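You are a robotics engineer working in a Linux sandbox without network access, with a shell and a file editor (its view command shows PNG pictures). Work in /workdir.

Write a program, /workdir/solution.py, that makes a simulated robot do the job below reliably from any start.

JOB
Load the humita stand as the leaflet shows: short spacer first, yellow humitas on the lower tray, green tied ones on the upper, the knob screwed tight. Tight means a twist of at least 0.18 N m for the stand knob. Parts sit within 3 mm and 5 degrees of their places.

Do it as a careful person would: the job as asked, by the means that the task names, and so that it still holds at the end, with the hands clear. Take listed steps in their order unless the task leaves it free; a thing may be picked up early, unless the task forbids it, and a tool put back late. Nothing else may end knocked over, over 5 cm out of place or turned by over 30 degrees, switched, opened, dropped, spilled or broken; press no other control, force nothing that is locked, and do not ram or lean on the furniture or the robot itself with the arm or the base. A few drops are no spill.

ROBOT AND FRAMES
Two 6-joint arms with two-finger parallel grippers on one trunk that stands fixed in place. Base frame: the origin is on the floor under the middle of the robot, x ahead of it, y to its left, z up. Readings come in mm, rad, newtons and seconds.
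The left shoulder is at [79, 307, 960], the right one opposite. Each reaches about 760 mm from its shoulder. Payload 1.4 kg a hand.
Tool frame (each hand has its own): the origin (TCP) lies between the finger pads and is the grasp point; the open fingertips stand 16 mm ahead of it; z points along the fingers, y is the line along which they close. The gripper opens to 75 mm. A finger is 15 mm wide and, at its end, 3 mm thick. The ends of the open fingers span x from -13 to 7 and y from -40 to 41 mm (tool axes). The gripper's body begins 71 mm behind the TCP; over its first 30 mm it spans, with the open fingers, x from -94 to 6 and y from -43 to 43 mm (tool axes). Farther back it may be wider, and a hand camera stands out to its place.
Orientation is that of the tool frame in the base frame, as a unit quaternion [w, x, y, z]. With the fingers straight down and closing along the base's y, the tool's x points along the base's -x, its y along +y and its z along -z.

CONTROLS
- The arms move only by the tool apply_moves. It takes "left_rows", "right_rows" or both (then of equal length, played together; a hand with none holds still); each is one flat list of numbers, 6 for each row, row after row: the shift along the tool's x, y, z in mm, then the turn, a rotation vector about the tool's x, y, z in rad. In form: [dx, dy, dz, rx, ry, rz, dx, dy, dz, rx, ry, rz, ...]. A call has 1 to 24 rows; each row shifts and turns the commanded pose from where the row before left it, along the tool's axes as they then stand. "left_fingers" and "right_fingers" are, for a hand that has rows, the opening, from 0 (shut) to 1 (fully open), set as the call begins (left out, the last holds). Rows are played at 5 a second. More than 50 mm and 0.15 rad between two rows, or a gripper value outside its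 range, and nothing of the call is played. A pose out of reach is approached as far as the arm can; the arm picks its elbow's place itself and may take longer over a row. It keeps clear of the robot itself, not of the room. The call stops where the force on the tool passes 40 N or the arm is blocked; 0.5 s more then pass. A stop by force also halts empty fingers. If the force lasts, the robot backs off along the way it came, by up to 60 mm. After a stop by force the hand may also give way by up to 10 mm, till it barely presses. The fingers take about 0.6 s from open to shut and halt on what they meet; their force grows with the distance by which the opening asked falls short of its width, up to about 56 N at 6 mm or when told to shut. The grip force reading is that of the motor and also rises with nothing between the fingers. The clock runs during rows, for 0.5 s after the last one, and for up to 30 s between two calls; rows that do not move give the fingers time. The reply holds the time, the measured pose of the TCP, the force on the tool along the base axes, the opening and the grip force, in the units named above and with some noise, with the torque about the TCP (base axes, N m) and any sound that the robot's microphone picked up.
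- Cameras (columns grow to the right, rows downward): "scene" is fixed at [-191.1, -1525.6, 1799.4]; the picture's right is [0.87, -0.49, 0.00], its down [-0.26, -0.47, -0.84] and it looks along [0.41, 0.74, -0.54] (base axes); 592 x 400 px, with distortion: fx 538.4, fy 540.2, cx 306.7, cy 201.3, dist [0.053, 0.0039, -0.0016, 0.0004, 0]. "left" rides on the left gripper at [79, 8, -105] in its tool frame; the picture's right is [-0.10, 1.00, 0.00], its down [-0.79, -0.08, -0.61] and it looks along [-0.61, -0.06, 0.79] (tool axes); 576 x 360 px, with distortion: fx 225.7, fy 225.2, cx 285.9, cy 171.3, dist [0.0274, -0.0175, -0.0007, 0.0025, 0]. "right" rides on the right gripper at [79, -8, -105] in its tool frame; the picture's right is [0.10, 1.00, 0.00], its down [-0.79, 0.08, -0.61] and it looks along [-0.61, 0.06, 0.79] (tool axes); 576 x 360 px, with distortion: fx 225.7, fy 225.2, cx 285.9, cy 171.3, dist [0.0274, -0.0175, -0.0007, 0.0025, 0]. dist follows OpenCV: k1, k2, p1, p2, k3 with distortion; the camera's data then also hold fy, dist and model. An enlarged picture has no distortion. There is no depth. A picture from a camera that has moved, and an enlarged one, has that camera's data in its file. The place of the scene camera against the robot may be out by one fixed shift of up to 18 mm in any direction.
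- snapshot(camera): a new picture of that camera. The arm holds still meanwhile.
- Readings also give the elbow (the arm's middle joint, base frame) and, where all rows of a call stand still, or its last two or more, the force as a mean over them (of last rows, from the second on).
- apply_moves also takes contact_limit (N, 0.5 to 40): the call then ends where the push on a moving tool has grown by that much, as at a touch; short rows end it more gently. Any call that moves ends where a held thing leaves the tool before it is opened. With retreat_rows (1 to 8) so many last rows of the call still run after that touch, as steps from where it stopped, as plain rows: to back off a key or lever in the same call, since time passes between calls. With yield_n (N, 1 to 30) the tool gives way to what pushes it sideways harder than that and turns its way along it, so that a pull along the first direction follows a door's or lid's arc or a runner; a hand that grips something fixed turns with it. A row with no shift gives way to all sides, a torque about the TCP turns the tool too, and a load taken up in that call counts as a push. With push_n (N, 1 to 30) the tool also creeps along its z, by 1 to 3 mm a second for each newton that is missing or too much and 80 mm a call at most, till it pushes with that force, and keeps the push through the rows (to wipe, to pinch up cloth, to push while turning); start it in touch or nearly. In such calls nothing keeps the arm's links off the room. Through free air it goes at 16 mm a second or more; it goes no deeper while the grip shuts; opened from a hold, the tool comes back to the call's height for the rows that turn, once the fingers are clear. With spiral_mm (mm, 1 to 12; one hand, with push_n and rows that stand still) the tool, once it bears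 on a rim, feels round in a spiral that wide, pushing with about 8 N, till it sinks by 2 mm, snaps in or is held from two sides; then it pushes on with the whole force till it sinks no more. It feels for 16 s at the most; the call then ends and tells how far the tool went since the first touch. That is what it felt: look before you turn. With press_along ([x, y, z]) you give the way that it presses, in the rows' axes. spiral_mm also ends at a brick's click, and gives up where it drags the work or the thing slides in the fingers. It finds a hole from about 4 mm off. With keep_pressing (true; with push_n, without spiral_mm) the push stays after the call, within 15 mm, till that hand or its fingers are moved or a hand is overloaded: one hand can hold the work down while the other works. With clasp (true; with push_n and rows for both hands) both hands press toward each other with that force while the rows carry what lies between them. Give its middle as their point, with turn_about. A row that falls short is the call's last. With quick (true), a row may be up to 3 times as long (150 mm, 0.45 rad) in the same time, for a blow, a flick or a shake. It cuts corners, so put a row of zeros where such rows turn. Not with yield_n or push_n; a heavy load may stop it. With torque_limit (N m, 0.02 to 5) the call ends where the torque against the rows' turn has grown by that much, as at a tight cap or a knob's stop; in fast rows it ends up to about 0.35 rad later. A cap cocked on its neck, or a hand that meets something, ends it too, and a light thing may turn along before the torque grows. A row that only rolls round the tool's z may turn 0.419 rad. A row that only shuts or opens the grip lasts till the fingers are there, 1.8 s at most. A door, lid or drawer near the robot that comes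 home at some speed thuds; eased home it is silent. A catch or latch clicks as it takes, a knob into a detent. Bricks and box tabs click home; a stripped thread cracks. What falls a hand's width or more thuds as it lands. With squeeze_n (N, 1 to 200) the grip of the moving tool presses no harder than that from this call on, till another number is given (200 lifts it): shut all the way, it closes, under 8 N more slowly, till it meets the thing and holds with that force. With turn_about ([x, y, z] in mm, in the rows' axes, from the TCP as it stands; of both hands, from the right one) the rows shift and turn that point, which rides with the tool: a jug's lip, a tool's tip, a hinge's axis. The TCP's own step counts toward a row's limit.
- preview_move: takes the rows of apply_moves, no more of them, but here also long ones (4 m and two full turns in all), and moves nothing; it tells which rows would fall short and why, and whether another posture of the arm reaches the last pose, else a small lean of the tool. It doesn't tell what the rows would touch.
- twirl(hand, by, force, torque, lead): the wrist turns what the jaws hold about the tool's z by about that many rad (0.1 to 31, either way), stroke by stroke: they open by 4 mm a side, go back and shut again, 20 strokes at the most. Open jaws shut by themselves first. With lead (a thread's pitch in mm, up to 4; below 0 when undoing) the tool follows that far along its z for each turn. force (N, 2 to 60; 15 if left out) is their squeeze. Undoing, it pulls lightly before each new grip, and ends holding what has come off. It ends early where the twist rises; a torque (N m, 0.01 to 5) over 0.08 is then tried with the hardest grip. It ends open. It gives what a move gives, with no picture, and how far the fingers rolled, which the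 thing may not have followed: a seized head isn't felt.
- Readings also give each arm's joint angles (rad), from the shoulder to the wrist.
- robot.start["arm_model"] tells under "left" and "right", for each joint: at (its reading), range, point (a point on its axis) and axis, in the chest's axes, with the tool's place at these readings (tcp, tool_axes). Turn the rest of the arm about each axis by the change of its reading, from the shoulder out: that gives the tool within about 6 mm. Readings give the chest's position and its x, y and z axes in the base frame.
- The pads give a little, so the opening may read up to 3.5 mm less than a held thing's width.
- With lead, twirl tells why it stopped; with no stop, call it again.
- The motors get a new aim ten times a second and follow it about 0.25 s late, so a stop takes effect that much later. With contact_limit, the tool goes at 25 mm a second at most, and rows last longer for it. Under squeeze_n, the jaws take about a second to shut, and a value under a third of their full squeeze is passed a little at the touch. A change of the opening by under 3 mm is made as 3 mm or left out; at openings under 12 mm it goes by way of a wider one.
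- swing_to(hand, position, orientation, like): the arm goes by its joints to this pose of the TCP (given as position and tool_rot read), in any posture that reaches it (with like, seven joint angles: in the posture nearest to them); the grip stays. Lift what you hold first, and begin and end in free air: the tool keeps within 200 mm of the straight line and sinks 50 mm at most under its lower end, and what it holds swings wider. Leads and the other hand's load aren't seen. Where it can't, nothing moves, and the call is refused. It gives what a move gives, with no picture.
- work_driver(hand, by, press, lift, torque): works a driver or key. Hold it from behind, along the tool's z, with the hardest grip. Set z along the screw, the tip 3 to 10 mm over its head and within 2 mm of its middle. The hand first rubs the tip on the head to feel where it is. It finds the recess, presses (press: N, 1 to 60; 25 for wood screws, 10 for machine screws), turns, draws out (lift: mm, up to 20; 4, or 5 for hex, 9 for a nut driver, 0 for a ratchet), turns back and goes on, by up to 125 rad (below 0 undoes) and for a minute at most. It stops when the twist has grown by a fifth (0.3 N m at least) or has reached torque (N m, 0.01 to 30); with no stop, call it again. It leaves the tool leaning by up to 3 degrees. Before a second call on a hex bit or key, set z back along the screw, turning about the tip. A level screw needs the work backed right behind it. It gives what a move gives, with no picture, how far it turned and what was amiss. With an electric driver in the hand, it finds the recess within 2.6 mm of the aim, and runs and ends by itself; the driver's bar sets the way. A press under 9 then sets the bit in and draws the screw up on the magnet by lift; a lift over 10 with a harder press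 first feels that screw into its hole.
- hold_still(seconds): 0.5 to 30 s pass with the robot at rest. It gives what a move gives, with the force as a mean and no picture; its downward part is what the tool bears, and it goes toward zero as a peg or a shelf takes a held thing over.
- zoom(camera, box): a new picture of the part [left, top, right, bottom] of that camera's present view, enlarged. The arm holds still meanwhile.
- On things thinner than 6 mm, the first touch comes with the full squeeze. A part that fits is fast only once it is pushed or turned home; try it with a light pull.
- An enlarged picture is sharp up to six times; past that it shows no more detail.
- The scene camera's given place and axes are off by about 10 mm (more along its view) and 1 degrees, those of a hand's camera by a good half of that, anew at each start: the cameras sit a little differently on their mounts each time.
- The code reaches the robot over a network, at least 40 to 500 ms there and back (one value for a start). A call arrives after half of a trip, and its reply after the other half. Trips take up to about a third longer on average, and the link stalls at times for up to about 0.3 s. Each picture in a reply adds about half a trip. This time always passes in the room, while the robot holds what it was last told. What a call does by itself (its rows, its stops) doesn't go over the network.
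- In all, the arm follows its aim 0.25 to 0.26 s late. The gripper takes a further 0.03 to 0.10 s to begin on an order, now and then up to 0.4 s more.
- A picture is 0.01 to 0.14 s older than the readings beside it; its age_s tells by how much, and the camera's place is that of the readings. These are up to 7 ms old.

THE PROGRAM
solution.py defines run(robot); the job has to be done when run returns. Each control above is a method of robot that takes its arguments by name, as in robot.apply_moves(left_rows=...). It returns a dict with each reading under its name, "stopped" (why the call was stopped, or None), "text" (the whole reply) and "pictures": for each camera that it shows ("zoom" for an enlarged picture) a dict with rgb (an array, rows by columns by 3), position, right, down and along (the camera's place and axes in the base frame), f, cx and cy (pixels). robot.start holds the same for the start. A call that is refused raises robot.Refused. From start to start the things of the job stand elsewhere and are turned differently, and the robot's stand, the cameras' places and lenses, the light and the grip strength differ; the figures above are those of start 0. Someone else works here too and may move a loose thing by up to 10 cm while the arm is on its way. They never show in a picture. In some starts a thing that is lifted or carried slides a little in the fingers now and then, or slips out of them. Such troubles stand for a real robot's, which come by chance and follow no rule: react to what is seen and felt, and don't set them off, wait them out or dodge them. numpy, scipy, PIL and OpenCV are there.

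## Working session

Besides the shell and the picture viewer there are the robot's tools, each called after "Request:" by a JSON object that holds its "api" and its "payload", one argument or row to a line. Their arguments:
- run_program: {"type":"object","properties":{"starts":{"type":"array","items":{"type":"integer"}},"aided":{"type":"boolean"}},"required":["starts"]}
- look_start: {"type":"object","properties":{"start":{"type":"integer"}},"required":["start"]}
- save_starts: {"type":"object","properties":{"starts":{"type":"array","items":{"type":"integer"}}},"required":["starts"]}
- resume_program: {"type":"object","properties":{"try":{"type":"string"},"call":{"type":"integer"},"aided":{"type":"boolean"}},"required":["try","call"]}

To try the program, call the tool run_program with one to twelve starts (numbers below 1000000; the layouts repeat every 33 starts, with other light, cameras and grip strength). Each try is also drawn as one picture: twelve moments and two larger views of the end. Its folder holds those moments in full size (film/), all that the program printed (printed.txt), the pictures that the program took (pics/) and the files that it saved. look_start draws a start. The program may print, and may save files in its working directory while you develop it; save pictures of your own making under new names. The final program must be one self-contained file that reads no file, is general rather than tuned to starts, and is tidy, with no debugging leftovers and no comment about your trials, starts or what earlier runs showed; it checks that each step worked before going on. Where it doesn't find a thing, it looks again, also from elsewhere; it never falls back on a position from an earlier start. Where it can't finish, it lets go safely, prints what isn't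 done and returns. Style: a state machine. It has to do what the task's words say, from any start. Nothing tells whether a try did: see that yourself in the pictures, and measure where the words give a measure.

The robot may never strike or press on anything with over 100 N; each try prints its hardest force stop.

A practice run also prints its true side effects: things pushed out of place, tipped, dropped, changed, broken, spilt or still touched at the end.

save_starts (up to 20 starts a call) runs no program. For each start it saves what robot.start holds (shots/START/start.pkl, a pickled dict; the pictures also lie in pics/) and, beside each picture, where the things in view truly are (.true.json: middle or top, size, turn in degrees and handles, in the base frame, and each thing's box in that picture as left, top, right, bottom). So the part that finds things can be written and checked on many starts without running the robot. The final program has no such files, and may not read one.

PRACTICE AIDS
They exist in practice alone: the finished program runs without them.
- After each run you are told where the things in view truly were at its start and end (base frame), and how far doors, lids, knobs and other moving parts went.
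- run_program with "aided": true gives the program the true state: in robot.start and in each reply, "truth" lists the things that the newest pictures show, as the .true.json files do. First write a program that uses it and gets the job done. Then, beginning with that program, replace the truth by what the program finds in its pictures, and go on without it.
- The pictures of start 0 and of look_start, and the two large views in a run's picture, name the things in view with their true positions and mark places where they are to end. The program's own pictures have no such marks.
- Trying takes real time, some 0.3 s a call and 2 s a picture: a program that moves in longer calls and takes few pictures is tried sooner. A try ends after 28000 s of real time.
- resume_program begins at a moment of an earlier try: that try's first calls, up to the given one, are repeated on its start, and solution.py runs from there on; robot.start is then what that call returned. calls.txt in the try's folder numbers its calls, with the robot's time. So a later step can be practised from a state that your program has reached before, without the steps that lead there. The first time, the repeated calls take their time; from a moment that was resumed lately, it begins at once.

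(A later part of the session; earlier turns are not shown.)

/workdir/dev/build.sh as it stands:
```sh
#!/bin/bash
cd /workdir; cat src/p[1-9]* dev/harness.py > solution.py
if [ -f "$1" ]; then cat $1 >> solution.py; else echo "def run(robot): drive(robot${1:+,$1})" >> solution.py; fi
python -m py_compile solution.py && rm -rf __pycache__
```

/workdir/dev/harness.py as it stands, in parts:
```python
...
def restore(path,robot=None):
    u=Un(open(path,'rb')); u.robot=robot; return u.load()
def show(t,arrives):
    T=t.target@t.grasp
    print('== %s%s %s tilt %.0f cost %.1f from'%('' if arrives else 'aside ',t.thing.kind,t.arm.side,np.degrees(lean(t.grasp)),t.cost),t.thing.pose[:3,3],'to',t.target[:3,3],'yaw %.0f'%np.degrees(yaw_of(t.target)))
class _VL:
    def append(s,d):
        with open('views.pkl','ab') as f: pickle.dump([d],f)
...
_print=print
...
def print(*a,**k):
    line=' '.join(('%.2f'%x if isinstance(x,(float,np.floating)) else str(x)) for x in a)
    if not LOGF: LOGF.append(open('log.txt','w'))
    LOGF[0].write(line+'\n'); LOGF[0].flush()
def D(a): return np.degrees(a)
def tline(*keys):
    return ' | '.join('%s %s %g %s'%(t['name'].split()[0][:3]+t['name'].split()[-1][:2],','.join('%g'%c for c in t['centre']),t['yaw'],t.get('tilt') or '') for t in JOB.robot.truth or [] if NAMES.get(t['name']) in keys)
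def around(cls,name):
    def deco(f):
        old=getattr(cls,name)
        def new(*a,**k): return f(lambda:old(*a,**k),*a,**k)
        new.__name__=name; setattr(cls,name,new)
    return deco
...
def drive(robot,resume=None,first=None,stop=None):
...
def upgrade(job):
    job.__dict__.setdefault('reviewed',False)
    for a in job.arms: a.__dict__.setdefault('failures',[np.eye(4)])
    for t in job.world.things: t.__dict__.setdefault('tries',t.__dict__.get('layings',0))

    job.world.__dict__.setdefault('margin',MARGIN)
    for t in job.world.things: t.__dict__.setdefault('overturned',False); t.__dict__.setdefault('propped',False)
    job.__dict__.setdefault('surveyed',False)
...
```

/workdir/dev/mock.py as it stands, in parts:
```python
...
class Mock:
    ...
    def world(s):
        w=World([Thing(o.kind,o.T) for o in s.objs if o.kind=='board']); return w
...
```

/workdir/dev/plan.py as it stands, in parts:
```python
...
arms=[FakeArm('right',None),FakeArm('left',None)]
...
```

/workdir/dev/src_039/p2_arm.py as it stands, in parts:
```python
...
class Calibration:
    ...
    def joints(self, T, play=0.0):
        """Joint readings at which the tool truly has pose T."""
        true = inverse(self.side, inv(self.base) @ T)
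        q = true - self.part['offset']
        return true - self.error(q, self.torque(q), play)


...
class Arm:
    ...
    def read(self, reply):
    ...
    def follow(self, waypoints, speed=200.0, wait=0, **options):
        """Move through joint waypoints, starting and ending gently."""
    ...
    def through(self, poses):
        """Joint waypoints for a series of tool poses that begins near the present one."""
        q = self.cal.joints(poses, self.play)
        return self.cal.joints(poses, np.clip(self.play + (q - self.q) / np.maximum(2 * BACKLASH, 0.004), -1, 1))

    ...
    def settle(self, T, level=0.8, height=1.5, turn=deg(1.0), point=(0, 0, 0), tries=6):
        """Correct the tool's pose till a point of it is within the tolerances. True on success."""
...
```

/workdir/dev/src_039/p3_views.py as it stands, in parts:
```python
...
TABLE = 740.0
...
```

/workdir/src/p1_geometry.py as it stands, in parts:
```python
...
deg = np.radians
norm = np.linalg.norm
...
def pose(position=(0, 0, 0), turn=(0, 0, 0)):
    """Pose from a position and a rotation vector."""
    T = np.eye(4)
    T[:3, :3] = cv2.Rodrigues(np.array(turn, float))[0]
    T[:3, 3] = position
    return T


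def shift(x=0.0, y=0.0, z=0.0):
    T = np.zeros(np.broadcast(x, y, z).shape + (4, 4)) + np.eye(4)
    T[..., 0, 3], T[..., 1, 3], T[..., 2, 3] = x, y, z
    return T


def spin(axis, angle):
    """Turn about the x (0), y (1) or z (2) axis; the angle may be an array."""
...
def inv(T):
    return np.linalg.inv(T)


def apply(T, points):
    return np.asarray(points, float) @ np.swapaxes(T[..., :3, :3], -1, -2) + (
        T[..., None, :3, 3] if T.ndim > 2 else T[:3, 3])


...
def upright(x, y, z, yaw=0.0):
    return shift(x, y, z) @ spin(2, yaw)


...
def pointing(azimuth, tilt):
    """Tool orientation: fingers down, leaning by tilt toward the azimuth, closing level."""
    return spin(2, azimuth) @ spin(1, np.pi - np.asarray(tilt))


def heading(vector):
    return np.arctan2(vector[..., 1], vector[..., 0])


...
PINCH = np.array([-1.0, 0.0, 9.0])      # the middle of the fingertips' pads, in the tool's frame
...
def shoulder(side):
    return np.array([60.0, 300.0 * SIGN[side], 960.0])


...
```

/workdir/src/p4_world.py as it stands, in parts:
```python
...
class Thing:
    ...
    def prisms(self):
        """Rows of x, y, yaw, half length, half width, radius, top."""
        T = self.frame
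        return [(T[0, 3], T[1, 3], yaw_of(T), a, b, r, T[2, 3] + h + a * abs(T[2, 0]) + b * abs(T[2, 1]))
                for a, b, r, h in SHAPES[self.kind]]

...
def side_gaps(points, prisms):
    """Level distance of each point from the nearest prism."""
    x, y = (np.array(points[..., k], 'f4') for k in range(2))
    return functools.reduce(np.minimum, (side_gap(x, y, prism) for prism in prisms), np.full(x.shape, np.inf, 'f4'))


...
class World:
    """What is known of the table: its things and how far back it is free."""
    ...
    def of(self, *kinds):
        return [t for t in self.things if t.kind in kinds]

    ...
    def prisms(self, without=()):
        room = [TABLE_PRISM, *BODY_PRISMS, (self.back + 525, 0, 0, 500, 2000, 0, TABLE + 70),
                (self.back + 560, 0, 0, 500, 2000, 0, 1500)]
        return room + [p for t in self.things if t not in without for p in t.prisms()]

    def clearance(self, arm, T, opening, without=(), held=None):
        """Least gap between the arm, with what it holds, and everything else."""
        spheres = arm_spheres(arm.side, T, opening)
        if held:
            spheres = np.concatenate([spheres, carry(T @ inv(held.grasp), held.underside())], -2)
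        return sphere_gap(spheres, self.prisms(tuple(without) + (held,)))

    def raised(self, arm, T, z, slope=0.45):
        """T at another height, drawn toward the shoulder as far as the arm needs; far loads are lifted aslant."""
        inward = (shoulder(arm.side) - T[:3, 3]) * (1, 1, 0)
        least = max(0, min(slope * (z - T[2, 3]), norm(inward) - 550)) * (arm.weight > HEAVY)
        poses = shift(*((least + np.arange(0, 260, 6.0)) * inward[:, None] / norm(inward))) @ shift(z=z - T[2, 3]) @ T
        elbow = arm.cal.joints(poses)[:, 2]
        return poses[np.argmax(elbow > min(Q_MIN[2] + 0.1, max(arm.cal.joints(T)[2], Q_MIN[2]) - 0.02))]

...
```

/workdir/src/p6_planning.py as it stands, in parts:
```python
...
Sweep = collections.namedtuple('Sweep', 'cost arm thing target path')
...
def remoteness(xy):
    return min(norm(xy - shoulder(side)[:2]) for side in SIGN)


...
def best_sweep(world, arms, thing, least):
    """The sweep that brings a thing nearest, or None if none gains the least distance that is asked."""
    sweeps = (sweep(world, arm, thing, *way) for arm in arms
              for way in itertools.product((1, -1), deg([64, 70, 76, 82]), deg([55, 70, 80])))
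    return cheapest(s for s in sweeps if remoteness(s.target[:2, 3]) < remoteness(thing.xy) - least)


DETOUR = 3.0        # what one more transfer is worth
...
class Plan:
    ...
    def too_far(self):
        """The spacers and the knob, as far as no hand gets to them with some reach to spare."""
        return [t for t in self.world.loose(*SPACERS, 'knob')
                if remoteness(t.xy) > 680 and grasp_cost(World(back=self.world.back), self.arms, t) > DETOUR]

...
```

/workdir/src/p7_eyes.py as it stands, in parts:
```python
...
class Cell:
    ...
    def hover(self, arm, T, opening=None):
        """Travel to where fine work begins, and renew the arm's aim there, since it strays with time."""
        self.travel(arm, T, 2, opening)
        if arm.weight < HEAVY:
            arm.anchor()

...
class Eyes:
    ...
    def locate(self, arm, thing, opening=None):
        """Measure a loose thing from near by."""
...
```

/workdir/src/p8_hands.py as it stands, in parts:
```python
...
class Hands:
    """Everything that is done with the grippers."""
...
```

```bash
cd /workdir; cat dev/ck.py | head -20; cat > dev/b6.py <<'EOF'
exec(open('/workdir/dev/lib.py').read())
_p=print
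src=open('/workdir/dev/harness.py').read()
exec(src.split("def show(")[0]); exec('def upgrade(job):'+src.split("def upgrade(job):")[1].split('@around')[0])
for run,ck in (('038_start112','0194'),('038_start145','0199'),('034_start79','0228')):
    job=restore(f'/workdir/runs/{run}/ck_{ck}.pkl')['job']; upgrade(job)
    w=job.world; t,=w.of('long spacer'); arm=job.arms[0]
    print(run,t.xy,'r',norm(t.xy-shoulder('right')[:2]),'in arm frame r',norm(apply(inv(arm.cal.base),t.pose[:3,3])[:2]-shoulder('right')[:2]),apply(inv(arm.cal.base),t.pose[:3,3]),'offset',np.degrees(arm.cal.part['offset']))
    b=heading(t.xy-shoulder('right')[:2])
    for name,W in (('empty',World(back=900)),('real',w)):
      for sense in (1,-1):
        best=[]
        for tilt,roll,h in itertools.product(range(64,95,4),range(45,96,10),(10,16,22)):
            hand=shift(y=-12*sense,z=h)@pointing(0,deg(tilt))@spin(2,sense*deg(roll))@shift(-7,38.5*sense,-16)
            rs=np.arange(720,790,1.)
            P=upright(60+rs*np.cos(b),-300+rs*np.sin(b),TABLE,b+0*rs)@shift(x=1.5)@hand
            q=arm.cal.joints(P); c=W.clearance(arm,P,75,[t])
            ok=(q[:,2]>0.42)&(c>6)
            if ok.any(): best.append((int(rs[ok].max()),tilt,roll,h,round(float(c[ok][-1]))))
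        print('  ',name,sense,[max([x for x in best if x[3]==h],default=None) for h in (10,16,22)])
    s=best_sweep(w,job.arms,t,0); print('  ',s and (s.target[:2,3],remoteness(s.target[:2,3])))
EOF
python dev/b6.py
```

```text
# load checkpoints offline
import glob,pickle,sys
exec(open('/workdir/solution.py').read().split('def run(robot):\n    drive')[0] if False else open('/workdir/solution.py').read())
import builtins; print=builtins.print
038_start112 [ 791.9 -113.7] r 755.2108321340456 in arm frame r 762.2903842968739 [ 799.  -113.1  725.4] offset [ 0.   0.6 -0.1 -3.5 -0.1 -0.6]
   empty 1 [(746, 76, 65, 10, 8), (751, 80, 65, 16, 10), (755, 84, 65, 22, 10)]
   empty -1 [(746, 76, 75, 10, 7), (752, 80, 55, 16, 11), (756, 84, 55, 22, 8)]
   real 1 [(746, 76, 65, 10, 8), (751, 80, 65, 16, 10), (755, 84, 65, 22, 10)]
   real -1 [(740, 72, 45, 10, 9), (741, 72, 55, 16, 8), (748, 76, 45, 22, 11)]
   None
038_start145 [ 792.  -114.2] r 755.234369232143 in arm frame r 762.2675144987925 [ 799.1 -113.7  727.1] offset [ 0.   0.5 -0.3 -3.2 -0.1 -0.8]
   empty 1 [(746, 76, 75, 10, 7), (752, 80, 65, 16, 10), (756, 84, 65, 22, 10)]
   empty -1 [(747, 76, 55, 10, 8), (753, 80, 55, 16, 11), (757, 84, 55, 22, 8)]
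   real 1 [(746, 76, 75, 10, 7), (752, 80, 65, 16, 10), (756, 84, 65, 22, 10)]
   real -1 [(740, 72, 55, 10, 7), (741, 72, 55, 16, 9), (749, 76, 45, 22, 11)]
   None
034_start79 [ 791.9 -113.7] r 755.2241789370148 in arm frame r 762.6361473145333 [ 799.4 -113.2  726.1] offset [ 0.   0.4 -0.1 -3.5 -0.1 -1.1]
   empty 1 [(746, 76, 65, 10, 8), (751, 80, 65, 16, 10), (755, 84, 65, 22, 10)]
   empty -1 [(746, 76, 65, 10, 8), (752, 80, 55, 16, 11), (756, 84, 55, 22, 8)]
   real 1 [(746, 76, 65, 10, 8), (751, 80, 65, 16, 10), (755, 84, 65, 22, 10)]
   real -1 [(746, 76, 65, 10, 8), (752, 80, 55, 16, 11), (756, 84, 55, 22, 8)]
   None
```

```bash
cd /workdir; cat > dev/t1.py <<'EOF'
@around(Hands,'draw_in')
def _(go,s,arm,t):
    print('  before',tline('knob')); go(); print('  after',arm.robot.n,tline('knob'))
_bs=best_sweep
def best_sweep(w,arms,t,least):
    r=_bs(w,arms,t,least)
    if r and least==2: print('  stroke',len(r.path),'tilt',float(D(np.arccos(-r.path[0][2,2]))),'z',apply(r.path[0],(7,0,16))[2]-TABLE)
    return r
def run(robot):
    drive(robot,stop=lambda job,state:state==job.choose and job.plan and not job.plan.too_far() and job.world.begun or job.troubles>3)
EOF
dev/build.sh dev/t1.py
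```

```text
(no output)
```

Request:
{"api": "run_program", "payload": {
  "starts": [169,202,235,268],
  "aided": true
}}

```text
start 169: the program ran to its end; ended at 624 s after 363 calls; force stops 0; side effects: none; picture: runs/042_start169/film.png
truly, at the start (base frame, mm): steamer stand foot middle [641.0, -61.0, 813.0], turned 178.0 degrees; short spacer middle [689.0, 75.0, 751.0], turned 138.0 degrees; steamer tray middle [676.0, 265.0, 755.0], turned -93.0 degrees; cheese humita middle [420.0, 235.0, 758.0], turned 178.0 degrees; cheese humita middle [481.0, -24.0, 756.0], turned 89.0 degrees; cheese humita middle [422.0, 147.0, 758.0], turned 23.0 degrees; cheese humita middle [422.0, 312.0, 758.0], turned -178.0 degrees; long spacer middle [532.0, -87.0, 758.0], turned 96.0 degrees; steamer tray middle [673.0, -352.0, 755.0], turned -94.0 degrees; sweet humita middle [429.0, -156.0, 758.0], turned -166.0 degrees; sweet humita middle [454.0, -255.0, 758.0], turned -8.0 degrees; sweet humita middle [449.0, -333.0, 758.0], turned -2.0 degrees; sweet humita middle [453.0, -419.0, 758.0], turned 75.0 degrees; stand knob middle [766.0, 86.0, 756.0], turned 44.0 degrees; sweet humita board middle [451.0, -294.0, 743.0], turned -94.0 degrees; cheese humita board middle [463.0, 176.0, 743.0], turned -87.0 degrees
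truly, at the end (base frame, mm): steamer stand foot middle [543.0, -64.0, 813.0], turned 166.0 degrees; short spacer middle [543.0, -64.0, 765.0], turned 133.0 degrees; steamer tray middle [676.0, 265.0, 755.0], turned -93.0 degrees; cheese humita middle [420.0, 235.0, 758.0], turned 178.0 degrees; cheese humita middle [469.0, -540.0, 752.0], turned -30.0 degrees; cheese humita middle [422.0, 147.0, 758.0], turned 23.0 degrees; cheese humita middle [422.0, 312.0, 758.0], turned -178.0 degrees; long spacer middle [545.0, -239.0, 758.0], turned 67.0 degrees; steamer tray middle [673.0, -352.0, 755.0], turned -94.0 degrees; sweet humita middle [542.0, -480.0, 752.0], turned 150.0 degrees; sweet humita middle [454.0, -255.0, 758.0], turned -8.0 degrees; sweet humita middle [449.0, -333.0, 758.0], turned -2.0 degrees; sweet humita middle [453.0, -419.0, 758.0], turned 75.0 degrees; stand knob middle [713.0, -44.0, 756.0], turned -163.0 degrees; sweet humita board middle [451.0, -294.0, 743.0], turned -94.0 degrees; cheese humita board middle [463.0, 176.0, 743.0], turned -87.0 degrees

start 202: the program ran to its end; ended at 555 s after 313 calls; force stops 0; side effects: none; picture: runs/042_start202/film.png
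truly, at the start (base frame, mm): steamer stand foot middle [641.0, -61.0, 813.0], turned 178.0 degrees; short spacer middle [689.0, 75.0, 751.0], turned 138.0 degrees; steamer tray middle [676.0, 265.0, 755.0], turned -93.0 degrees; cheese humita middle [420.0, 235.0, 758.0], turned 178.0 degrees; cheese humita middle [481.0, -24.0, 756.0], turned 89.0 degrees; cheese humita middle [422.0, 147.0, 758.0], turned 23.0 degrees; cheese humita middle [422.0, 312.0, 758.0], turned -178.0 degrees; long spacer middle [532.0, -87.0, 758.0], turned 96.0 degrees; steamer tray middle [673.0, -352.0, 755.0], turned -94.0 degrees; sweet humita middle [429.0, -156.0, 758.0], turned -166.0 degrees; sweet humita middle [454.0, -255.0, 758.0], turned -8.0 degrees; sweet humita middle [449.0, -333.0, 758.0], turned -2.0 degrees; sweet humita middle [453.0, -419.0, 758.0], turned 75.0 degrees; stand knob middle [766.0, 86.0, 756.0], turned 44.0 degrees; sweet humita board middle [451.0, -294.0, 743.0], turned -94.0 degrees; cheese humita board middle [463.0, 176.0, 743.0], turned -87.0 degrees
truly, at the end (base frame, mm): steamer stand foot middle [537.0, -61.0, 813.0], turned 167.0 degrees; short spacer middle [689.0, 75.0, 751.0], turned 138.0 degrees; steamer tray middle [676.0, 265.0, 755.0], turned -94.0 degrees; cheese humita middle [420.0, 235.0, 758.0], turned 178.0 degrees; cheese humita middle [541.0, -479.0, 752.0], turned -30.0 degrees; cheese humita middle [422.0, 147.0, 758.0], turned 23.0 degrees; cheese humita middle [422.0, 312.0, 758.0], turned -178.0 degrees; long spacer middle [541.0, -237.0, 758.0], turned 67.0 degrees; steamer tray middle [673.0, -352.0, 755.0], turned -94.0 degrees; sweet humita middle [439.0, -524.0, 752.0], turned 165.0 degrees; sweet humita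 middle [454.0, -255.0, 758.0], turned -8.0 degrees; sweet humita middle [449.0, -333.0, 758.0], turned -2.0 degrees; sweet humita middle [453.0, -419.0, 758.0], turned 75.0 degrees; stand knob middle [697.0, -43.0, 756.0], turned 20.0 degrees; sweet humita board middle [451.0, -294.0, 743.0], turned -94.0 degrees; cheese humita board middle [463.0, 176.0, 743.0], turned -87.0 degrees

start 235: the program ran to its end; ended at 1063 s after 578 calls; force stops 0; side effects: none; picture: runs/042_start235/film.png
truly, at the start (base frame, mm): steamer stand foot middle [641.0, -61.0, 813.0], turned 178.0 degrees; short spacer middle [689.0, 75.0, 751.0], turned 138.0 degrees; steamer tray middle [676.0, 265.0, 755.0], turned -93.0 degrees; cheese humita middle [420.0, 235.0, 758.0], turned 178.0 degrees; cheese humita middle [481.0, -24.0, 756.0], turned 89.0 degrees; cheese humita middle [422.0, 147.0, 758.0], turned 23.0 degrees; cheese humita middle [422.0, 312.0, 758.0], turned -178.0 degrees; long spacer middle [532.0, -87.0, 758.0], turned 96.0 degrees; steamer tray middle [673.0, -352.0, 755.0], turned -94.0 degrees; sweet humita middle [429.0, -156.0, 758.0], turned -166.0 degrees; sweet humita middle [454.0, -255.0, 758.0], turned -8.0 degrees; sweet humita middle [449.0, -333.0, 758.0], turned -2.0 degrees; sweet humita middle [453.0, -419.0, 758.0], turned 75.0 degrees; stand knob middle [766.0, 86.0, 756.0], turned 44.0 degrees; cheese humita board middle [463.0, 176.0, 743.0], turned -87.0 degrees; sweet humita board middle [451.0, -294.0, 743.0], turned -94.0 degrees
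truly, at the end (base frame, mm): steamer stand foot middle [535.0, -62.0, 813.0], turned 166.0 degrees; short spacer middle [687.0, 72.0, 751.0], turned 133.0 degrees; steamer tray middle [676.0, 265.0, 755.0], turned -93.0 degrees; cheese humita middle [420.0, 235.0, 758.0], turned 178.0 degrees; cheese humita middle [436.0, -555.0, 752.0], turned -30.0 degrees; cheese humita middle [422.0, 147.0, 758.0], turned 23.0 degrees; cheese humita middle [422.0, 312.0, 758.0], turned -178.0 degrees; long spacer middle [543.0, -239.0, 758.0], turned 66.0 degrees; steamer tray middle [673.0, -352.0, 755.0], turned -94.0 degrees; sweet humita middle [527.0, -511.0, 752.0], turned 150.0 degrees; sweet humita middle [454.0, -255.0, 758.0], turned -8.0 degrees; sweet humita middle [449.0, -333.0, 758.0], turned -2.0 degrees; sweet humita middle [453.0, -419.0, 758.0], turned 75.0 degrees; stand knob middle [748.0, 41.0, 755.0], turned 20.0 degrees; cheese humita board middle [463.0, 176.0, 743.0], turned -87.0 degrees; leaflet middle [951.0, -25.0, 873.0], turned -82.0 degrees

start 268: the program ran to its end; ended at 455 s after 263 calls; force stops 0; side effects: none; picture: runs/042_start268/film.png
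truly, at the start (base frame, mm): steamer stand foot middle [641.0, -61.0, 813.0], turned 178.0 degrees; short spacer middle [689.0, 75.0, 751.0], turned 138.0 degrees; steamer tray middle [676.0, 265.0, 755.0], turned -93.0 degrees; cheese humita middle [420.0, 235.0, 758.0], turned 178.0 degrees; cheese humita middle [481.0, -24.0, 756.0], turned 89.0 degrees; cheese humita middle [422.0, 147.0, 758.0], turned 23.0 degrees; cheese humita middle [422.0, 312.0, 758.0], turned -178.0 degrees; long spacer middle [532.0, -87.0, 758.0], turned 96.0 degrees; steamer tray middle [673.0, -352.0, 755.0], turned -94.0 degrees; sweet humita middle [429.0, -156.0, 758.0], turned -166.0 degrees; sweet humita middle [454.0, -255.0, 758.0], turned -8.0 degrees; sweet humita middle [449.0, -333.0, 758.0], turned -2.0 degrees; sweet humita middle [453.0, -419.0, 758.0], turned 75.0 degrees; stand knob middle [766.0, 86.0, 756.0], turned 44.0 degrees; sweet humita board middle [451.0, -294.0, 743.0], turned -94.0 degrees; cheese humita board middle [463.0, 176.0, 743.0], turned -87.0 degrees
truly, at the end (base frame, mm): steamer stand foot middle [534.0, -62.0, 813.0], turned 167.0 degrees; short spacer middle [689.0, 75.0, 751.0], turned 138.0 degrees; steamer tray middle [676.0, 265.0, 755.0], turned -94.0 degrees; cheese humita middle [420.0, 235.0, 758.0], turned 178.0 degrees; cheese humita middle [540.0, -480.0, 752.0], turned -30.0 degrees; cheese humita middle [422.0, 147.0, 758.0], turned 23.0 degrees; cheese humita middle [422.0, 312.0, 758.0], turned -178.0 degrees; long spacer middle [540.0, -239.0, 758.0], turned 67.0 degrees; steamer tray middle [673.0, -352.0, 755.0], turned -94.0 degrees; sweet humita middle [453.0, -525.0, 752.0], turned 165.0 degrees; sweet humita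 middle [454.0, -255.0, 758.0], turned -8.0 degrees; sweet humita middle [449.0, -333.0, 758.0], turned -2.0 degrees; sweet humita middle [453.0, -419.0, 758.0], turned 75.0 degrees; stand knob middle [698.0, -52.0, 756.0], turned 21.0 degrees; cheese humita board middle [463.0, 176.0, 743.0], turned -87.0 degrees; sweet humita board middle [451.0, -294.0, 743.0], turned -94.0 degrees
```

```bash
cd /workdir; for s in 169 202 235 268; do echo "--- $s"; grep -n "==\|Trouble\|before\|after\|stroke\|#### end\|unsettled" runs/042_start$s/log.txt | cut -c1-200; done; grep -n "things" runs/042_start235/log.txt | cut -c1-330 | tail -8
```

```text
--- 169
7:== sweep knob left [770.6  85.5] to [702.5 -40.6] 25
8:  before stakn 766,86,756 44 
10:  stroke 12 tilt 76.00 z 51.60
12:  after 113 stakn 755,38,755 35 71
18:== sweep knob left [754.6  38. ] to [708.8 -46.2] 17
19:  before stakn 755,38,755 35 71
22:  stroke 16 tilt 70.00 z 50.64
24:  unsettled 179 [-1.3  0.5 -4.4] [-1.1 -2.8  0.1] q [-0.25, 1.55, 0.58, -0.23, 0.22, -0.86] lag [ 4.7 18.2 -3.6 17.  10.5 -6.9]
25:  after 182 stakn 761,19,758 49 90
29:== aside green humita right tilt 15 cost 0.8 from [ 429.4 -156.2  745.4] to [ 545. -480.  740.] yaw -30
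38:== aside yellow humita right tilt 15 cost 1.1 from [484.  -23.3 742.2] to [ 470. -540.  740.] yaw -30
47:== aside long spacer right tilt 25 cost 0.5 from [534.6 -87.6 740. ] to [ 545. -240.  740.] yaw -30
55:== foot right tilt 45 cost 0.1 from [ 656.9 -134.7  740.1] to [546. -64. 740.] yaw -14
66:== short spacer left tilt 50 cost 0.3 from [686.4  64.5 739.7] to [545.8 -64.9 754. ] yaw 1
80:== sweep knob left [761.7  16.3] to [719.9 -63.3] 16
81:  before stakn 761,19,758 49 90
84:  stroke 16 tilt 76.00 z 57.79
85:  unsettled 330 [ 1.5 -0.3  5.5] [-1.4 -4.   0.1] q [-0.26, 1.66, 0.47, -0.37, 0.11, -1.35] lag [  5.2  15.9  45.6 -38.4  -8.3  -9.6]
86:  after 332 stakn 713,-44,756 -163 71
92:#### end call 363 t=624 real 1200 done False troubles 0
--- 202
6:== aside green humita right tilt 10 cost 0.8 from [ 430.5 -156.8  744.8] to [ 440. -525.  740.] yaw -15
15:== aside yellow humita right tilt 15 cost 1.0 from [484.4 -23.9 741.9] to [ 545. -480.  740.] yaw -30
24:== aside long spacer right tilt 25 cost 0.5 from [535.1 -88.1 739.6] to [ 545. -240.  740.] yaw -30
32:== foot right tilt 45 cost 0.1 from [643.5 -62.9 739.8] to [538. -64. 740.] yaw -14
42:== sweep knob left [772.4  84.3] to [709.9 -44.9] 25
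43:  before stakn 766,86,756 44 
45:  stroke 12 tilt 76.00 z 51.60
46:  after 197 stakn 749,50,756 46 
53:== sweep knob left [752.6  48.3] to [677.6 -51.9] 22
54:  before stakn 749,50,756 46 
56:  stroke 7 tilt 76.00 z 51.60
57:  unsettled 237 [-1.6  2.9 -7.5] [-2.5 -5.9 -0.4] q [-0.46, 1.63, 0.58, -0.48, -0.21, 0.93] lag [  4.7  28.5 -40.7 -10.9   7.2  -8.6]
58:  after 239 stakn 755,76,756 48 
65:== sweep knob left [759.2  74.6] to [705.3 -52.3] 24
66:  before stakn 755,76,756 48 
68:  stroke 25 tilt 70.00 z 50.64
69:  after 282 stakn 697,-43,756 20 
75:#### end call 313 t=555 real 1051 done False troubles 0
--- 235
6:== aside green humita right tilt 15 cost 0.8 from [ 430.5 -156.6  745.1] to [ 530. -510.  740.] yaw -30
15:== aside yellow humita right tilt 15 cost 1.2 from [484.7 -23.6 742.6] to [ 440. -555.  740.] yaw -30
23:== aside long spacer right tilt 25 cost 0.5 from [535.1 -87.9 739.8] to [ 545. -240.  740.] yaw -30
31:== foot right tilt 45 cost 0.1 from [643.6 -63.  740. ] to [538. -64. 740.] yaw -14
41:== sweep knob left [771.1  84.6] to [702.1 -40.9] 25
42:  before stakn 766,86,756 44 
44:  stroke 12 tilt 76.00 z 51.60
45:  after 201 stakn 753,32,755 20 71
53:Trouble: cannot find: knob
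64:== sweep knob left [751.3  30.8] to [686.4 -69.5] 21
65:  before stakn 753,32,755 20 71
67:  stroke 19 tilt 70.00 z 50.64
69:  after 353 stakn 754,9,758 44 90
77:Trouble: cannot find: knob
85:== sweep knob right [754.2   7.5] to [738.9  40.1] 7
86:  before stakn 754,9,758 44 90
89:Trouble: the knob is not where it was
100:== sweep knob right [755.    5.7] to [737.2  43.7] 8
101:  before stakn 754,9,758 44 90
104:  stroke 9 tilt 82.00 z 58.55
106:  after 541 stakn 748,41,755 20 71
113:== sweep knob left [743.6  33. ] to [679.6 -45.8] 18
114:  before stakn 748,41,755 20 71
117:Trouble: the knob is not where it was
119:#### end call 578 t=1063 real 1984 done False troubles 4
--- 268
6:== aside green humita right tilt 10 cost 0.8 from [ 430.8 -156.2  745.5] to [ 455. -525.  740.] yaw -15
14:== aside yellow humita right tilt 15 cost 1.0 from [484.4 -23.1 742.7] to [ 545. -480.  740.] yaw -30
23:== aside long spacer right tilt 25 cost 0.6 from [534.8 -87.1 740. ] to [ 545. -240.  740.] yaw -30
31:== foot right tilt 45 cost 0.1 from [643.1 -62.3 740.2] to [538. -64. 740.] yaw -14
39:== sweep knob left [771.9  85.5] to [705.7 -41.6] 25
40:  before stakn 766,86,756 44 
42:  stroke 12 tilt 76.00 z 51.60
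44:  after 189 stakn 744,41,756 41 
51:== sweep knob left [750.2  40.4] to [679.2 -55.5] 21
52:  before stakn 744,41,756 41 
54:  stroke 20 tilt 70.00 z 50.64
55:  unsettled 229 [ -5.4   1.6 -16.7] [-0.6 -1.5  0.1] q [-0.27, 1.55, 0.6, -0.23, 0.09, -0.91] lag [  5.1  45.6 -54.2  35.2 -10.6  -8.5]
56:  after 232 stakn 698,-52,756 21 
62:#### end call 263 t=455 real 871 done False troubles 0
58:  things bo(467,176) bo(455,-296) fo*(539,-63) tr(680,263) tr(675,-353) ye(436,-556) ye(426,146) ye(426,310) ye(424,234) gr(454,-421) gr(529,-511) gr(456,-257) gr(450,-335) lo(545,-240) sh(692,74) missing ['knob'] spot [538.8 -63.4]
61:  things bo(467,176) bo(455,-296) fo*(539,-63) tr(680,263) tr(676,-353) ye(426,311) ye(426,146) ye(437,-556) ye(424,235) gr(455,-420) gr(529,-511) gr(456,-257) gr(450,-335) kn(751,31) lo(545,-240) sh(692,74) missing [] spot [538.8 -63.4]
73:  things bo(467,176) bo(455,-296) fo*(539,-63) tr(680,263) tr(675,-353) ye(437,-555) ye(426,146) ye(426,311) ye(424,234) gr(454,-420) gr(456,-257) gr(529,-511) gr(450,-334) lo(545,-240) sh(690,70) missing ['knob'] spot [538.7 -63.2]
76:  things bo(467,176) bo(455,-296) fo*(539,-64) tr(680,263) tr(675,-353) ye(426,311) ye(426,146) ye(437,-555) ye(424,235) gr(530,-511) gr(455,-420) gr(450,-334) gr(456,-257) lo(545,-240) sh(690,71) missing ['knob'] spot [538.7 -63.2]
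82:  things bo(467,176) bo(455,-296) fo*(539,-63) tr(680,263) tr(676,-353) ye(437,-556) ye(426,146) ye(426,311) ye(424,234) gr(454,-420) gr(529,-511) gr(450,-335) gr(456,-257) kn(754,8) lo(545,-240) sh(690,70) missing [] spot [538.7 -63.2]
94:  things bo(467,176) bo(455,-296) fo*(539,-63) tr(680,263) tr(675,-353) ye(436,-556) ye(426,146) ye(424,235) ye(426,311) gr(454,-421) gr(529,-511) gr(456,-257) gr(450,-335) lo(545,-240) sh(690,70) missing ['knob'] spot [538.9 -63.4]
97:  things bo(467,176) bo(455,-296) fo*(539,-64) tr(680,263) tr(675,-353) ye(426,146) ye(436,-556) ye(426,311) ye(424,235) gr(455,-420) gr(530,-511) gr(456,-257) gr(451,-335) kn(755,6) lo(545,-240) sh(690,71) missing [] spot [538.9 -63.4]
110:  things bo(467,176) bo(455,-296) fo*(539,-64) tr(680,263) tr(675,-353) ye(436,-556) ye(426,146) ye(426,310) ye(424,234) gr(454,-421) gr(450,-335) gr(529,-511) gr(456,-257) kn(744,33) lo(545,-240) sh(690,70) missing [] spot [538.9 -63.7]
```

View /workdir/runs/042_start235/film.png

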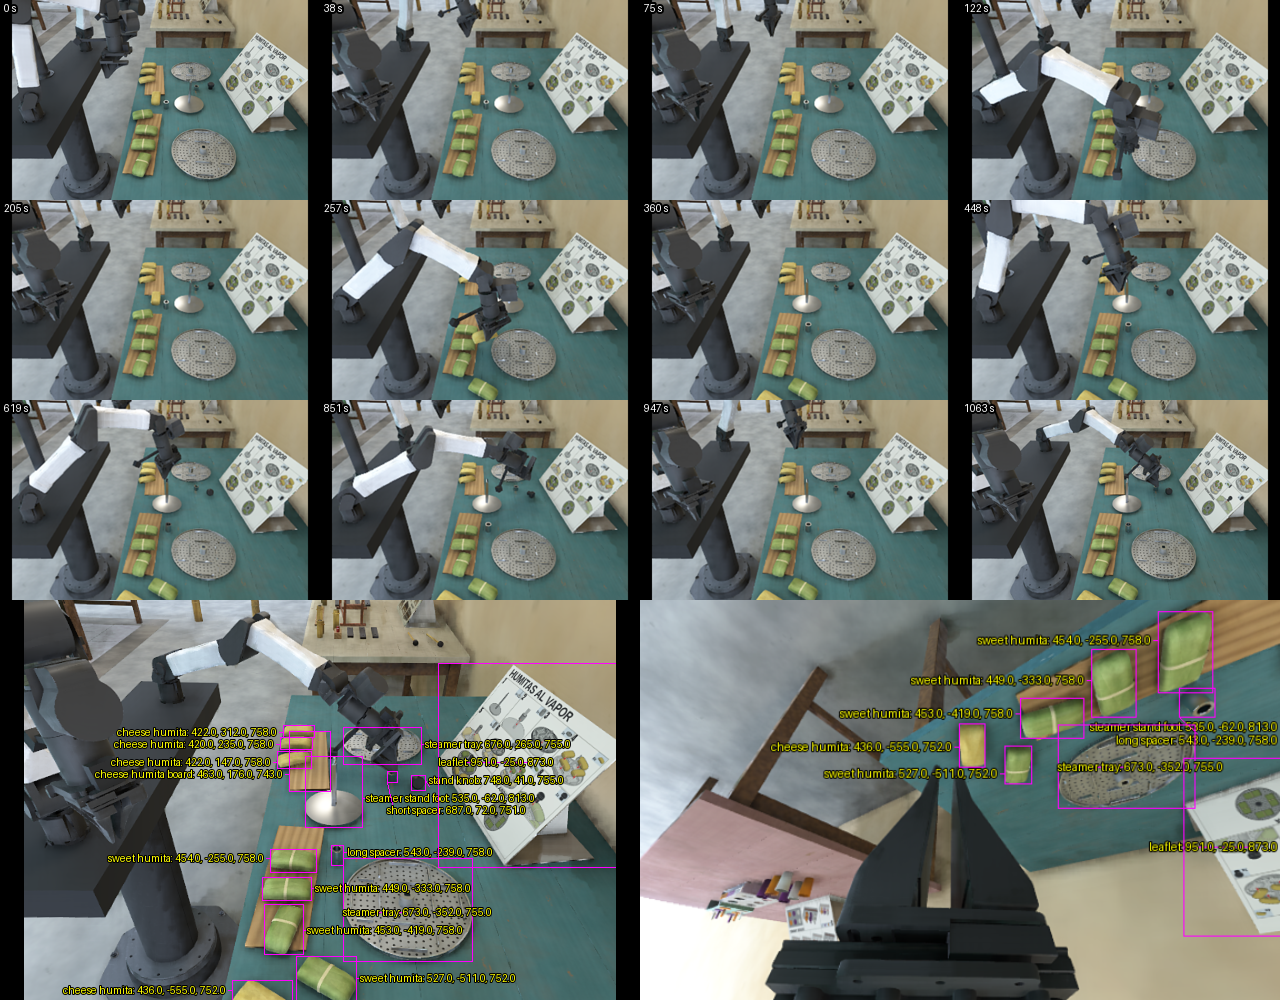

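```bash
cd /workdir; diff dev/src_039/p6* src/p6* | grep -v "^[0-9]" | head -50; ls runs/042_start169/*.pkl | head -5; sed -n 135,272p src/p2*
```

```text
> KNOB_FLANK = 21.0       # a height at which the side of the knob's head is upright
< def level(T):
<     return upright(T[0, 3], T[1, 3], T[2, 3], yaw_of(T))
< 
< 
<     grip, frame = GRIPS[thing.kind], level(thing.pose)
---
>     grip, frame = GRIPS[thing.kind], thing.frame
<     azimuth, tilt, extra = grid(np.arange(count) * 2 * np.pi / count,
<                                 deg(np.arange(-20, 71 if thing.kind == 'foot' else 61, 5)),
<                                 [0, 3.5] if thing.on_table else [max(0, OVER_FENCES - grip.corner)])
<     options = shift(z=extra) @ grasp_of(thing.kind, azimuth, tilt)
<     cost = reach_cost(arm, frame @ options) + ((tilt - deg(grip.tilt)) / deg(35)) ** 2 * 0.5 + 0.15 * extra
---
>     heights = [0, 3.5] if thing.on_table else [max(0, OVER_FENCES - grip.corner)]
>     azimuth, tilt, extra, along = grid(np.arange(count) * 2 * np.pi / count,
>                                        deg(np.arange(-20, 71 if thing.kind == 'foot' else 61, 5)),
>                                        heights + [9] * thing.propped, [0, -9, 9, -18, 18] if thing.propped else [0])
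>     options = shift(x=along, z=extra) @ grasp_of(thing.kind, azimuth, tilt)
>     cost = (reach_cost(arm, frame @ options) + ((tilt - deg(grip.tilt)) / deg(35)) ** 2 * 0.5 + 0.15 * extra
>             + (along / 15) ** 2)
<     A nearly level hand reaches farthest, but it has to push higher up, where the thing tips more easily."""
---
>     A nearly level hand reaches farthest, but it has to push higher up, where the thing tips more easily.
>     The knob is pushed by the flank of its head, since a finger that gets under the head tips it."""
<     hand = (shift(y=-12 * sense, z=16 if flat else 10) @ pointing(0, tilt) @ spin(2, sense * roll)
---
>     radius, height = SHAPES[thing.kind][0][2], KNOB_FLANK if thing.kind == 'knob' else 16 if flat else 10
>     hand = (shift(y=-radius * sense, z=height) @ pointing(0, tilt) @ spin(2, sense * roll)
runs/042_start169/ck_0000.pkl
runs/042_start169/ck_0078.pkl
runs/042_start169/ck_0103.pkl
runs/042_start169/ck_0113.pkl
runs/042_start169/ck_0169.pkl
        aim = np.clip(self.command if self.anchored else self.q + self.sag(self.q), COMMAND_MIN, COMMAND_MAX)
        T, s = forward(self.side, aim), SIGN[self.side]
        x, y, z, w = Rotation.from_matrix(T[:3, :3]).as_quat().tolist()
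        like = np.array([-s * aim[0], aim[1], 0, aim[2], aim[3], np.pi / 2 - s * aim[4], -s * aim[5]])
        try:
            self.read(self.robot.swing_to(hand=self.side, position=T[:3, 3].tolist(),
                                          orientation=[w, x, y, z], like=like.tolist()))
        except self.robot.Refused:
            return
        self.command, self.anchored = aim, not self.reply['stopped']

    def send(self, commands, wait=0, opening=None, **options):
        """Play joint commands as rows. Returns why the arm did not get through them, or None."""
        if not self.anchored:
            self.anchor()
        steps = []
        for q in np.clip(np.reshape(commands, (-1, 6)), COMMAND_MIN, COMMAND_MAX):
            before = steps[-1] if steps else self.command
            move = inv(forward(self.side, before)) @ forward(self.side, q)
            count = int(max(norm(move[:3, 3]) / 44, norm(turn_of(move)) / 0.135)) + 1
            steps += [before + (q - before) * k / count for k in range(1, count + 1)]
        steps += [steps[-1] if steps else self.command] * wait
        if opening is not None:
            self.opening = opening
            options[self.side + '_fingers'] = float(np.clip(opening / 75, 0, 1))
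        for part in np.array_split(steps, (len(steps) + 23) // 24):
            poses = forward(self.side, np.vstack([self.command, part]))
            moves = inv(poses[:-1]) @ poses[1:]
            rows = np.round(np.c_[moves[:, :3, 3], turn_of(moves)], 7)
            self.read(self.robot.apply_moves(**{self.side + '_rows': rows.ravel().tolist()}, **options))
            self.command = part[-1]
            why = self.reply['stopped'] or next((key for key in self.reply if 'out of reach' in key), None)
            if why:
                self.command, self.anchored = self.q.copy(), False
                return why
        return None

    def commands(self, rows):
        """Commands that draw the joints, against their friction, through these angles."""
        lead, last, commands = self.lag, self.q.copy(), []
        for q, sag, friction in zip(rows, self.sag(rows), self.friction(rows)):
            moved = np.abs(q - last) > 0.0015
            lead = np.where(moved, 0.95 * friction * np.sign(q - last), lead)
            last = np.where(moved, q, last)
            commands.append(last + lead + sag)
        return commands

    def follow(self, waypoints, speed=200.0, wait=0, **options):
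        """Move through joint waypoints, starting and ending gently."""
        if not self.anchored:
            self.anchor()
        path = np.vstack([self.q, waypoints])
        fine = np.vstack([np.linspace(a, b, 6, endpoint=False) for a, b in zip(path, path[1:])] + [path[-1]])
        length = np.r_[0, np.cumsum(np.maximum(norm(np.diff(forward(self.side, fine)[:, :3, 3], axis=0), axis=1),
                                               norm(np.diff(fine, axis=0), axis=1) * 200) + 1e-6)]
        count = int(length[-1] / (speed / 5)) + 1
        weights = np.ones(count + 2 * (count > 1))
        weights[0], weights[-1] = 0.6, 0.25
        weights[-2:-1] = 0.6
        marks = np.cumsum(weights) / weights.sum() * length[-1]
        rows = np.stack([np.interp(marks, length, fine[:, j]) for j in range(6)], -1)
        play, why = self.play, self.send(self.commands(rows), wait, **options)
        if not why:
            self.play = play_after(play, np.vstack([path[0], rows + np.outer(marks / marks[-1], self.q - rows[-1])]))
        return why

    def through(self, poses):
        """Joint waypoints for a series of tool poses that begins near the present one."""
        q = self.cal.joints(poses, self.play)
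        return self.cal.joints(poses, np.clip(self.play + (q - self.q) / np.maximum(2 * BACKLASH, 0.004), -1, 1))

    def leant(self, T, point=PINCH):
        """T, with the fingers leant outward about a point as far as the stretched arm needs to get there."""
        tip = apply(T, point)
        pivot = upright(*tip, heading(tip - shoulder(self.side)))
        poses = pivot @ spin(1, -deg(np.arange(0, 7.1, 0.25))) @ inv(pivot) @ T
        elbow = self.cal.joints(poses)[:, 2]
        return poses[np.argmax(elbow >= min(Q_MIN[2] + 0.02, elbow.max()))]

    def glide(self, T, speed=60.0, wait=0, **options):
        """Move the tool in a straight line."""
        start, T = self.tool, self.leant(T)
        turn, way = turn_of(inv(start) @ T), T[:3, 3] - start[:3, 3]
        count = int(max(norm(way) / 12, norm(turn) / 0.1)) + 1
        path = self.through(np.array([shift(*way * k / count) @ start @ pose(turn=turn * k / count)
                                      for k in range(1, count + 1)]))
        if joint_room(path).min() < -0.17:
            raise Trouble('a pose is out of reach')
        why = self.follow(path, speed, wait, **options)
        if why and 'out of reach' in why:
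            why = self.follow(path[norm(path - self.q, axis=1).argmin():], speed, wait, **options)
        self.check_hold()
        if why and 'out of reach' not in why:
            raise Trouble('the %s arm was stopped: %s' % (self.side, why))

    def miss(self, T, point=(0, 0, 0), axes=3):
        """How far a point of the tool is from where it would be at pose T; with two axes, height apart."""
        return norm((apply(T, point) - apply(self.tool, point))[:axes])

    def reaches(self, poses):
        return joint_room(self.cal.joints(np.array([self.leant(T) for T in poses]))).min() > -0.05

    def settle(self, T, level=0.8, height=1.5, turn=deg(1.0), point=(0, 0, 0), tries=6):
        """Correct the tool's pose till a point of it is within the tolerances. True on success."""
        scale = 1 / np.array([level, level, height, turn, turn, turn])
        boost, T = np.zeros(6), self.leant(T, point)
        for attempt in range(tries + 1):
            now = self.tool
            miss = np.r_[apply(T, point) - apply(now, point), turn_of(T @ inv(now))] * scale
            if max(norm(miss[:2]), abs(miss[2]), norm(miss[3:])) < 1:
                return True
            if attempt < tries:
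                lag, friction, before = self.lag, self.friction(self.q), self.q.copy()
                step = self.best_step(jacobian(self.side, self.q, point) * scale[:, None], miss)
                way = np.sign(step)
                slack = np.where(way * lag > 0.5 * friction, 0.5, 1) * np.maximum(0, 0.85 * friction - way * lag)
                step += way * BACKLASH * (1 - way * self.play)
                most = 1.5 * friction + 0.008
                self.send([self.q + step + self.sag(self.q) + np.clip(lag + way * (slack + boost), -most, most)], 1)
                stuck = (way != 0) & (way * (self.q - before) < 0.3 * np.abs(step))
                boost = np.where(stuck, boost + 0.08 * friction, 0)
        return False

    def best_step(self, J, miss):
        """Joint step that promises the least miss, given that each joint that moves is a little off."""
        best, best_cost, lag = np.zeros(6), np.inf, self.lag
        for use in np.array(list(itertools.product((False, True), repeat=6))[1:]):
            step = np.zeros(6)
            step[use] = np.linalg.lstsq(J[:, use], miss, rcond=None)[0]
            doubt = np.where(step * lag > 0, 0.0014, 0.0024) * use
            cost = norm(J @ step - miss) ** 2 + norm(J * doubt) ** 2
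            if cost < best_cost and step[2] >= min(0, Q_MIN[2] - 0.02 - self.q[2]):
                best, best_cost = step, cost
        return best

    def rest(self, rows=2, **options):
        return self.send([], rows, **options)
```

```bash
cd /workdir; cat > dev/t2.py <<'EOF'
VARIANTS=[(21,18),(9,12),(6,12),(12,12),(18,18),(9,12),(6,12),(12,12)]
K=int(open('/workdir/dev/counter').read()); open('/workdir/dev/counter','w').write(str(K+1))
H,R=VARIANTS[K%len(VARIANTS)]
def sweep(world, arm, thing, sense, tilt, roll):
    xy, path, turn, centre, flat = thing.xy, [], 0.0, shoulder(arm.side), tilt > deg(80)
    radius, height = R,H
    hand = (shift(y=-radius * sense, z=height) @ pointing(0, tilt) @ spin(2, sense * roll)
            @ shift(-7, 38.5 * sense, -16))
    solid = [t.prisms()[0] for t in world.things if t is not thing]
    run_up = shift(*centre) @ spin(2, -0.025 * sense) @ shift(*-centre)
    need=min(6,H-4)
    while remoteness(xy) > 670 and len(path) < 25 and (not path or side_gaps(xy, solid) > 36):
        turns = np.clip(turn + deg(np.arange(5 if path else 25, -3, -0.5)), 0, deg(35))
        frames = upright(*xy, TABLE, heading(xy - centre[:2]) + sense * turns)
        poses = frames @ shift(x=np.minimum(1.5 + 23 * turns, 9)) @ hand
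        good = (arm.cal.joints(poses)[:, 2] > 0.42) & (world.clearance(arm, poses, 75, [thing]) > need)
        if not path:
            good &= world.clearance(arm, run_up @ poses, 75, [thing]) > need
        if not good.any():
            break
        k = good.argmax()
        path += [poses[k]] if path else [run_up @ poses[k], poses[k]]
        turn, xy = turns[k], xy + 6 * sense * frames[k, :2, 1]
    s=Sweep(DETOUR + flat + (remoteness(xy) - 664) / 20, arm, thing, upright(*xy, TABLE), np.array(path))
    INFO[id(s)]=(sense,tilt,roll); KEEP.append(s); return s
INFO={};KEEP=[]
def draw_in(self, arm, thing):
    def peek(what):
        arm.robot.snapshot(camera='scene'); _print(what,tline('knob'),'tip',apply(arm.tool,(7,-38.5*sense,16))-(0,0,TABLE))
    self.eyes.locate(arm, thing, 75)
    stroke = best_sweep(self.world, [arm], thing, 2)
    sense,tilt,roll=INFO[id(stroke)]
    _print('variant',H,R,'steps',len(stroke.path),sense,D(tilt),D(roll),thing.xy,stroke.target[:2,3])
    self.cell.hover(arm, self.world.raised(arm, stroke.path[0], stroke.path[0][2, 3] + 45))
    arm.follow(arm.through(shift(z=[25, 10, 0]) @ stroke.path[0]), 40, wait=1)
    arm.settle(stroke.path[0], level=4, height=2, turn=deg(2), point=PINCH, tries=3)
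    peek('down')
    n=len(stroke.path)
    for part in np.array_split(stroke.path,2):
        arm.follow(arm.through(part), 35, wait=1); peek('pushed')
    back=(stroke.path[-2]-stroke.path[-1])[:3,3]; back*=25/norm(back)
    arm.follow(arm.through(shift(*np.outer(back,[0.5,1]))@arm.tool), 50,wait=1); peek('back')
    arm.follow(arm.through(shift(z=[15, 50]) @ arm.tool @ shift(z=-8)), 50); peek('up')
    thing.pose = stroke.target
Hands.draw_in=draw_in
def run(robot):
    drive(robot,resume='042_start169/ck_0103.pkl',stop=lambda job,state:state==job.survey)
EOF
echo 0 > dev/counter; dev/build.sh dev/t2.py; sed -n 4,8p runs/042_start169/log.txt | cut -c1-100; sed -n 101,106p runs/042_start169/calls.txt | cut -c1-120
```

```text
  things bo(466,177) bo(455,-296) tr(680,263) tr(675,-353) fo(657,-135) ye(425,147) ye(425,312) ye(4
#### call 103 t=146 real 293 cpu 37 choose
#### call 103 t=146 real 294 cpu 37 draw_in
== sweep knob left [770.6  85.5] to [702.5 -40.6] 25
  before stakn 766,86,756 44 
101 146.0 s apply_moves
102 146.1 s zoom
103 146.2 s zoom
104 174.1 s apply_moves
105 174.2 s zoom
106 177.6 s apply_moves
```

Request:
{"api": "resume_program", "payload": {
  "try": "042_start169",
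  "call": 103,
  "aided": true
}}

```text
start 169: the program ran to its end; ended at 183 s after 18 calls; force stops 0; side effects: none; picture: runs/043_start169/film.png
truly, at the start (base frame, mm): steamer stand foot middle [641.0, -61.0, 813.0], turned 178.0 degrees; short spacer middle [689.0, 75.0, 751.0], turned 138.0 degrees; steamer tray middle [676.0, 265.0, 755.0], turned -93.0 degrees; cheese humita middle [420.0, 235.0, 758.0], turned 178.0 degrees; cheese humita middle [481.0, -24.0, 756.0], turned 89.0 degrees; cheese humita middle [422.0, 147.0, 758.0], turned 23.0 degrees; cheese humita middle [422.0, 312.0, 758.0], turned -178.0 degrees; long spacer middle [532.0, -87.0, 758.0], turned 96.0 degrees; steamer tray middle [673.0, -352.0, 755.0], turned -94.0 degrees; sweet humita middle [429.0, -156.0, 758.0], turned -166.0 degrees; sweet humita middle [454.0, -255.0, 758.0], turned -8.0 degrees; sweet humita middle [449.0, -333.0, 758.0], turned -2.0 degrees; sweet humita middle [453.0, -419.0, 758.0], turned 75.0 degrees; stand knob middle [766.0, 86.0, 756.0], turned 44.0 degrees; sweet humita board middle [451.0, -294.0, 743.0], turned -94.0 degrees; cheese humita board middle [463.0, 176.0, 743.0], turned -87.0 degrees
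truly, at the end (base frame, mm): steamer stand foot middle [655.0, -134.0, 813.0], turned 176.0 degrees; short spacer middle [689.0, 75.0, 751.0], turned 138.0 degrees; steamer tray middle [676.0, 264.0, 755.0], turned -92.0 degrees; cheese humita middle [420.0, 235.0, 758.0], turned 178.0 degrees; cheese humita middle [481.0, -24.0, 756.0], turned 89.0 degrees; cheese humita middle [422.0, 147.0, 758.0], turned 23.0 degrees; cheese humita middle [422.0, 312.0, 758.0], turned -178.0 degrees; long spacer middle [532.0, -87.0, 758.0], turned 96.0 degrees; steamer tray middle [673.0, -352.0, 755.0], turned -94.0 degrees; sweet humita middle [429.0, -156.0, 758.0], turned -166.0 degrees; sweet humita middle [454.0, -255.0, 758.0], turned -8.0 degrees; sweet humita middle [449.0, -333.0, 758.0], turned -2.0 degrees; sweet humita middle [453.0, -419.0, 758.0], turned 75.0 degrees; stand knob middle [747.0, 42.0, 756.0], turned 33.0 degrees; leaflet middle [951.0, -25.0, 873.0], turned -82.0 degrees; cheese humita board middle [463.0, 176.0, 743.0], turned -87.0 degrees
variant 21 18 steps 12 -1 76.0 55.0 [777.9  82. ] [749.5  22.5]
down stakn 766,86,756 44  tip [794.4 112.4  20.2]
pushed stakn 760,70,756 36  tip [784.7  74.9  32.8]
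pushed stakn 747,43,756 33  tip [770.3  46.8  28.1]
back stakn 747,42,756 33  tip [769.4  66.    2. ]
up stakn 747,42,756 33  tip [762.7  69.6  51.6]
```

```bash
cd /workdir; python - <<'EOF'
s=open('dev/t2.py').read()
s=s.replace("VARIANTS=[(21,18),(9,12),(6,12),(12,12),(18,18),(9,12),(6,12),(12,12)]","VARIANTS=[(9,12),(18,18),(12,12),(9,12)]")
a=s.index("    for part in np.array_split(stroke.path,2):"); b=s.index("    thing.pose = stroke.target")
s=s[:a]+'''    log=[]
    for T in stroke.path[1:]:
        tip=(7,-38.5*sense,16)
        arm.settle(T, level=3, height=2, turn=deg(4), point=tip, tries=3)
        log.append(((apply(arm.tool,tip)-apply(T,tip)).round().astype(int).tolist(),arm.robot.n))
    _print(log); peek('pushed')
    arm.follow([arm.q-(0.035*sense,0,0,0,0,0)], 50,wait=1); peek('back')
    arm.follow(arm.through(shift(z=[15, 50]) @ arm.tool @ shift(z=-8)), 50); peek('up')
'''+s[b:]
open('dev/t2.py','w').write(s)
EOF
echo 0 > dev/counter; dev/build.sh dev/t2.py
```

```text
(no output)
```

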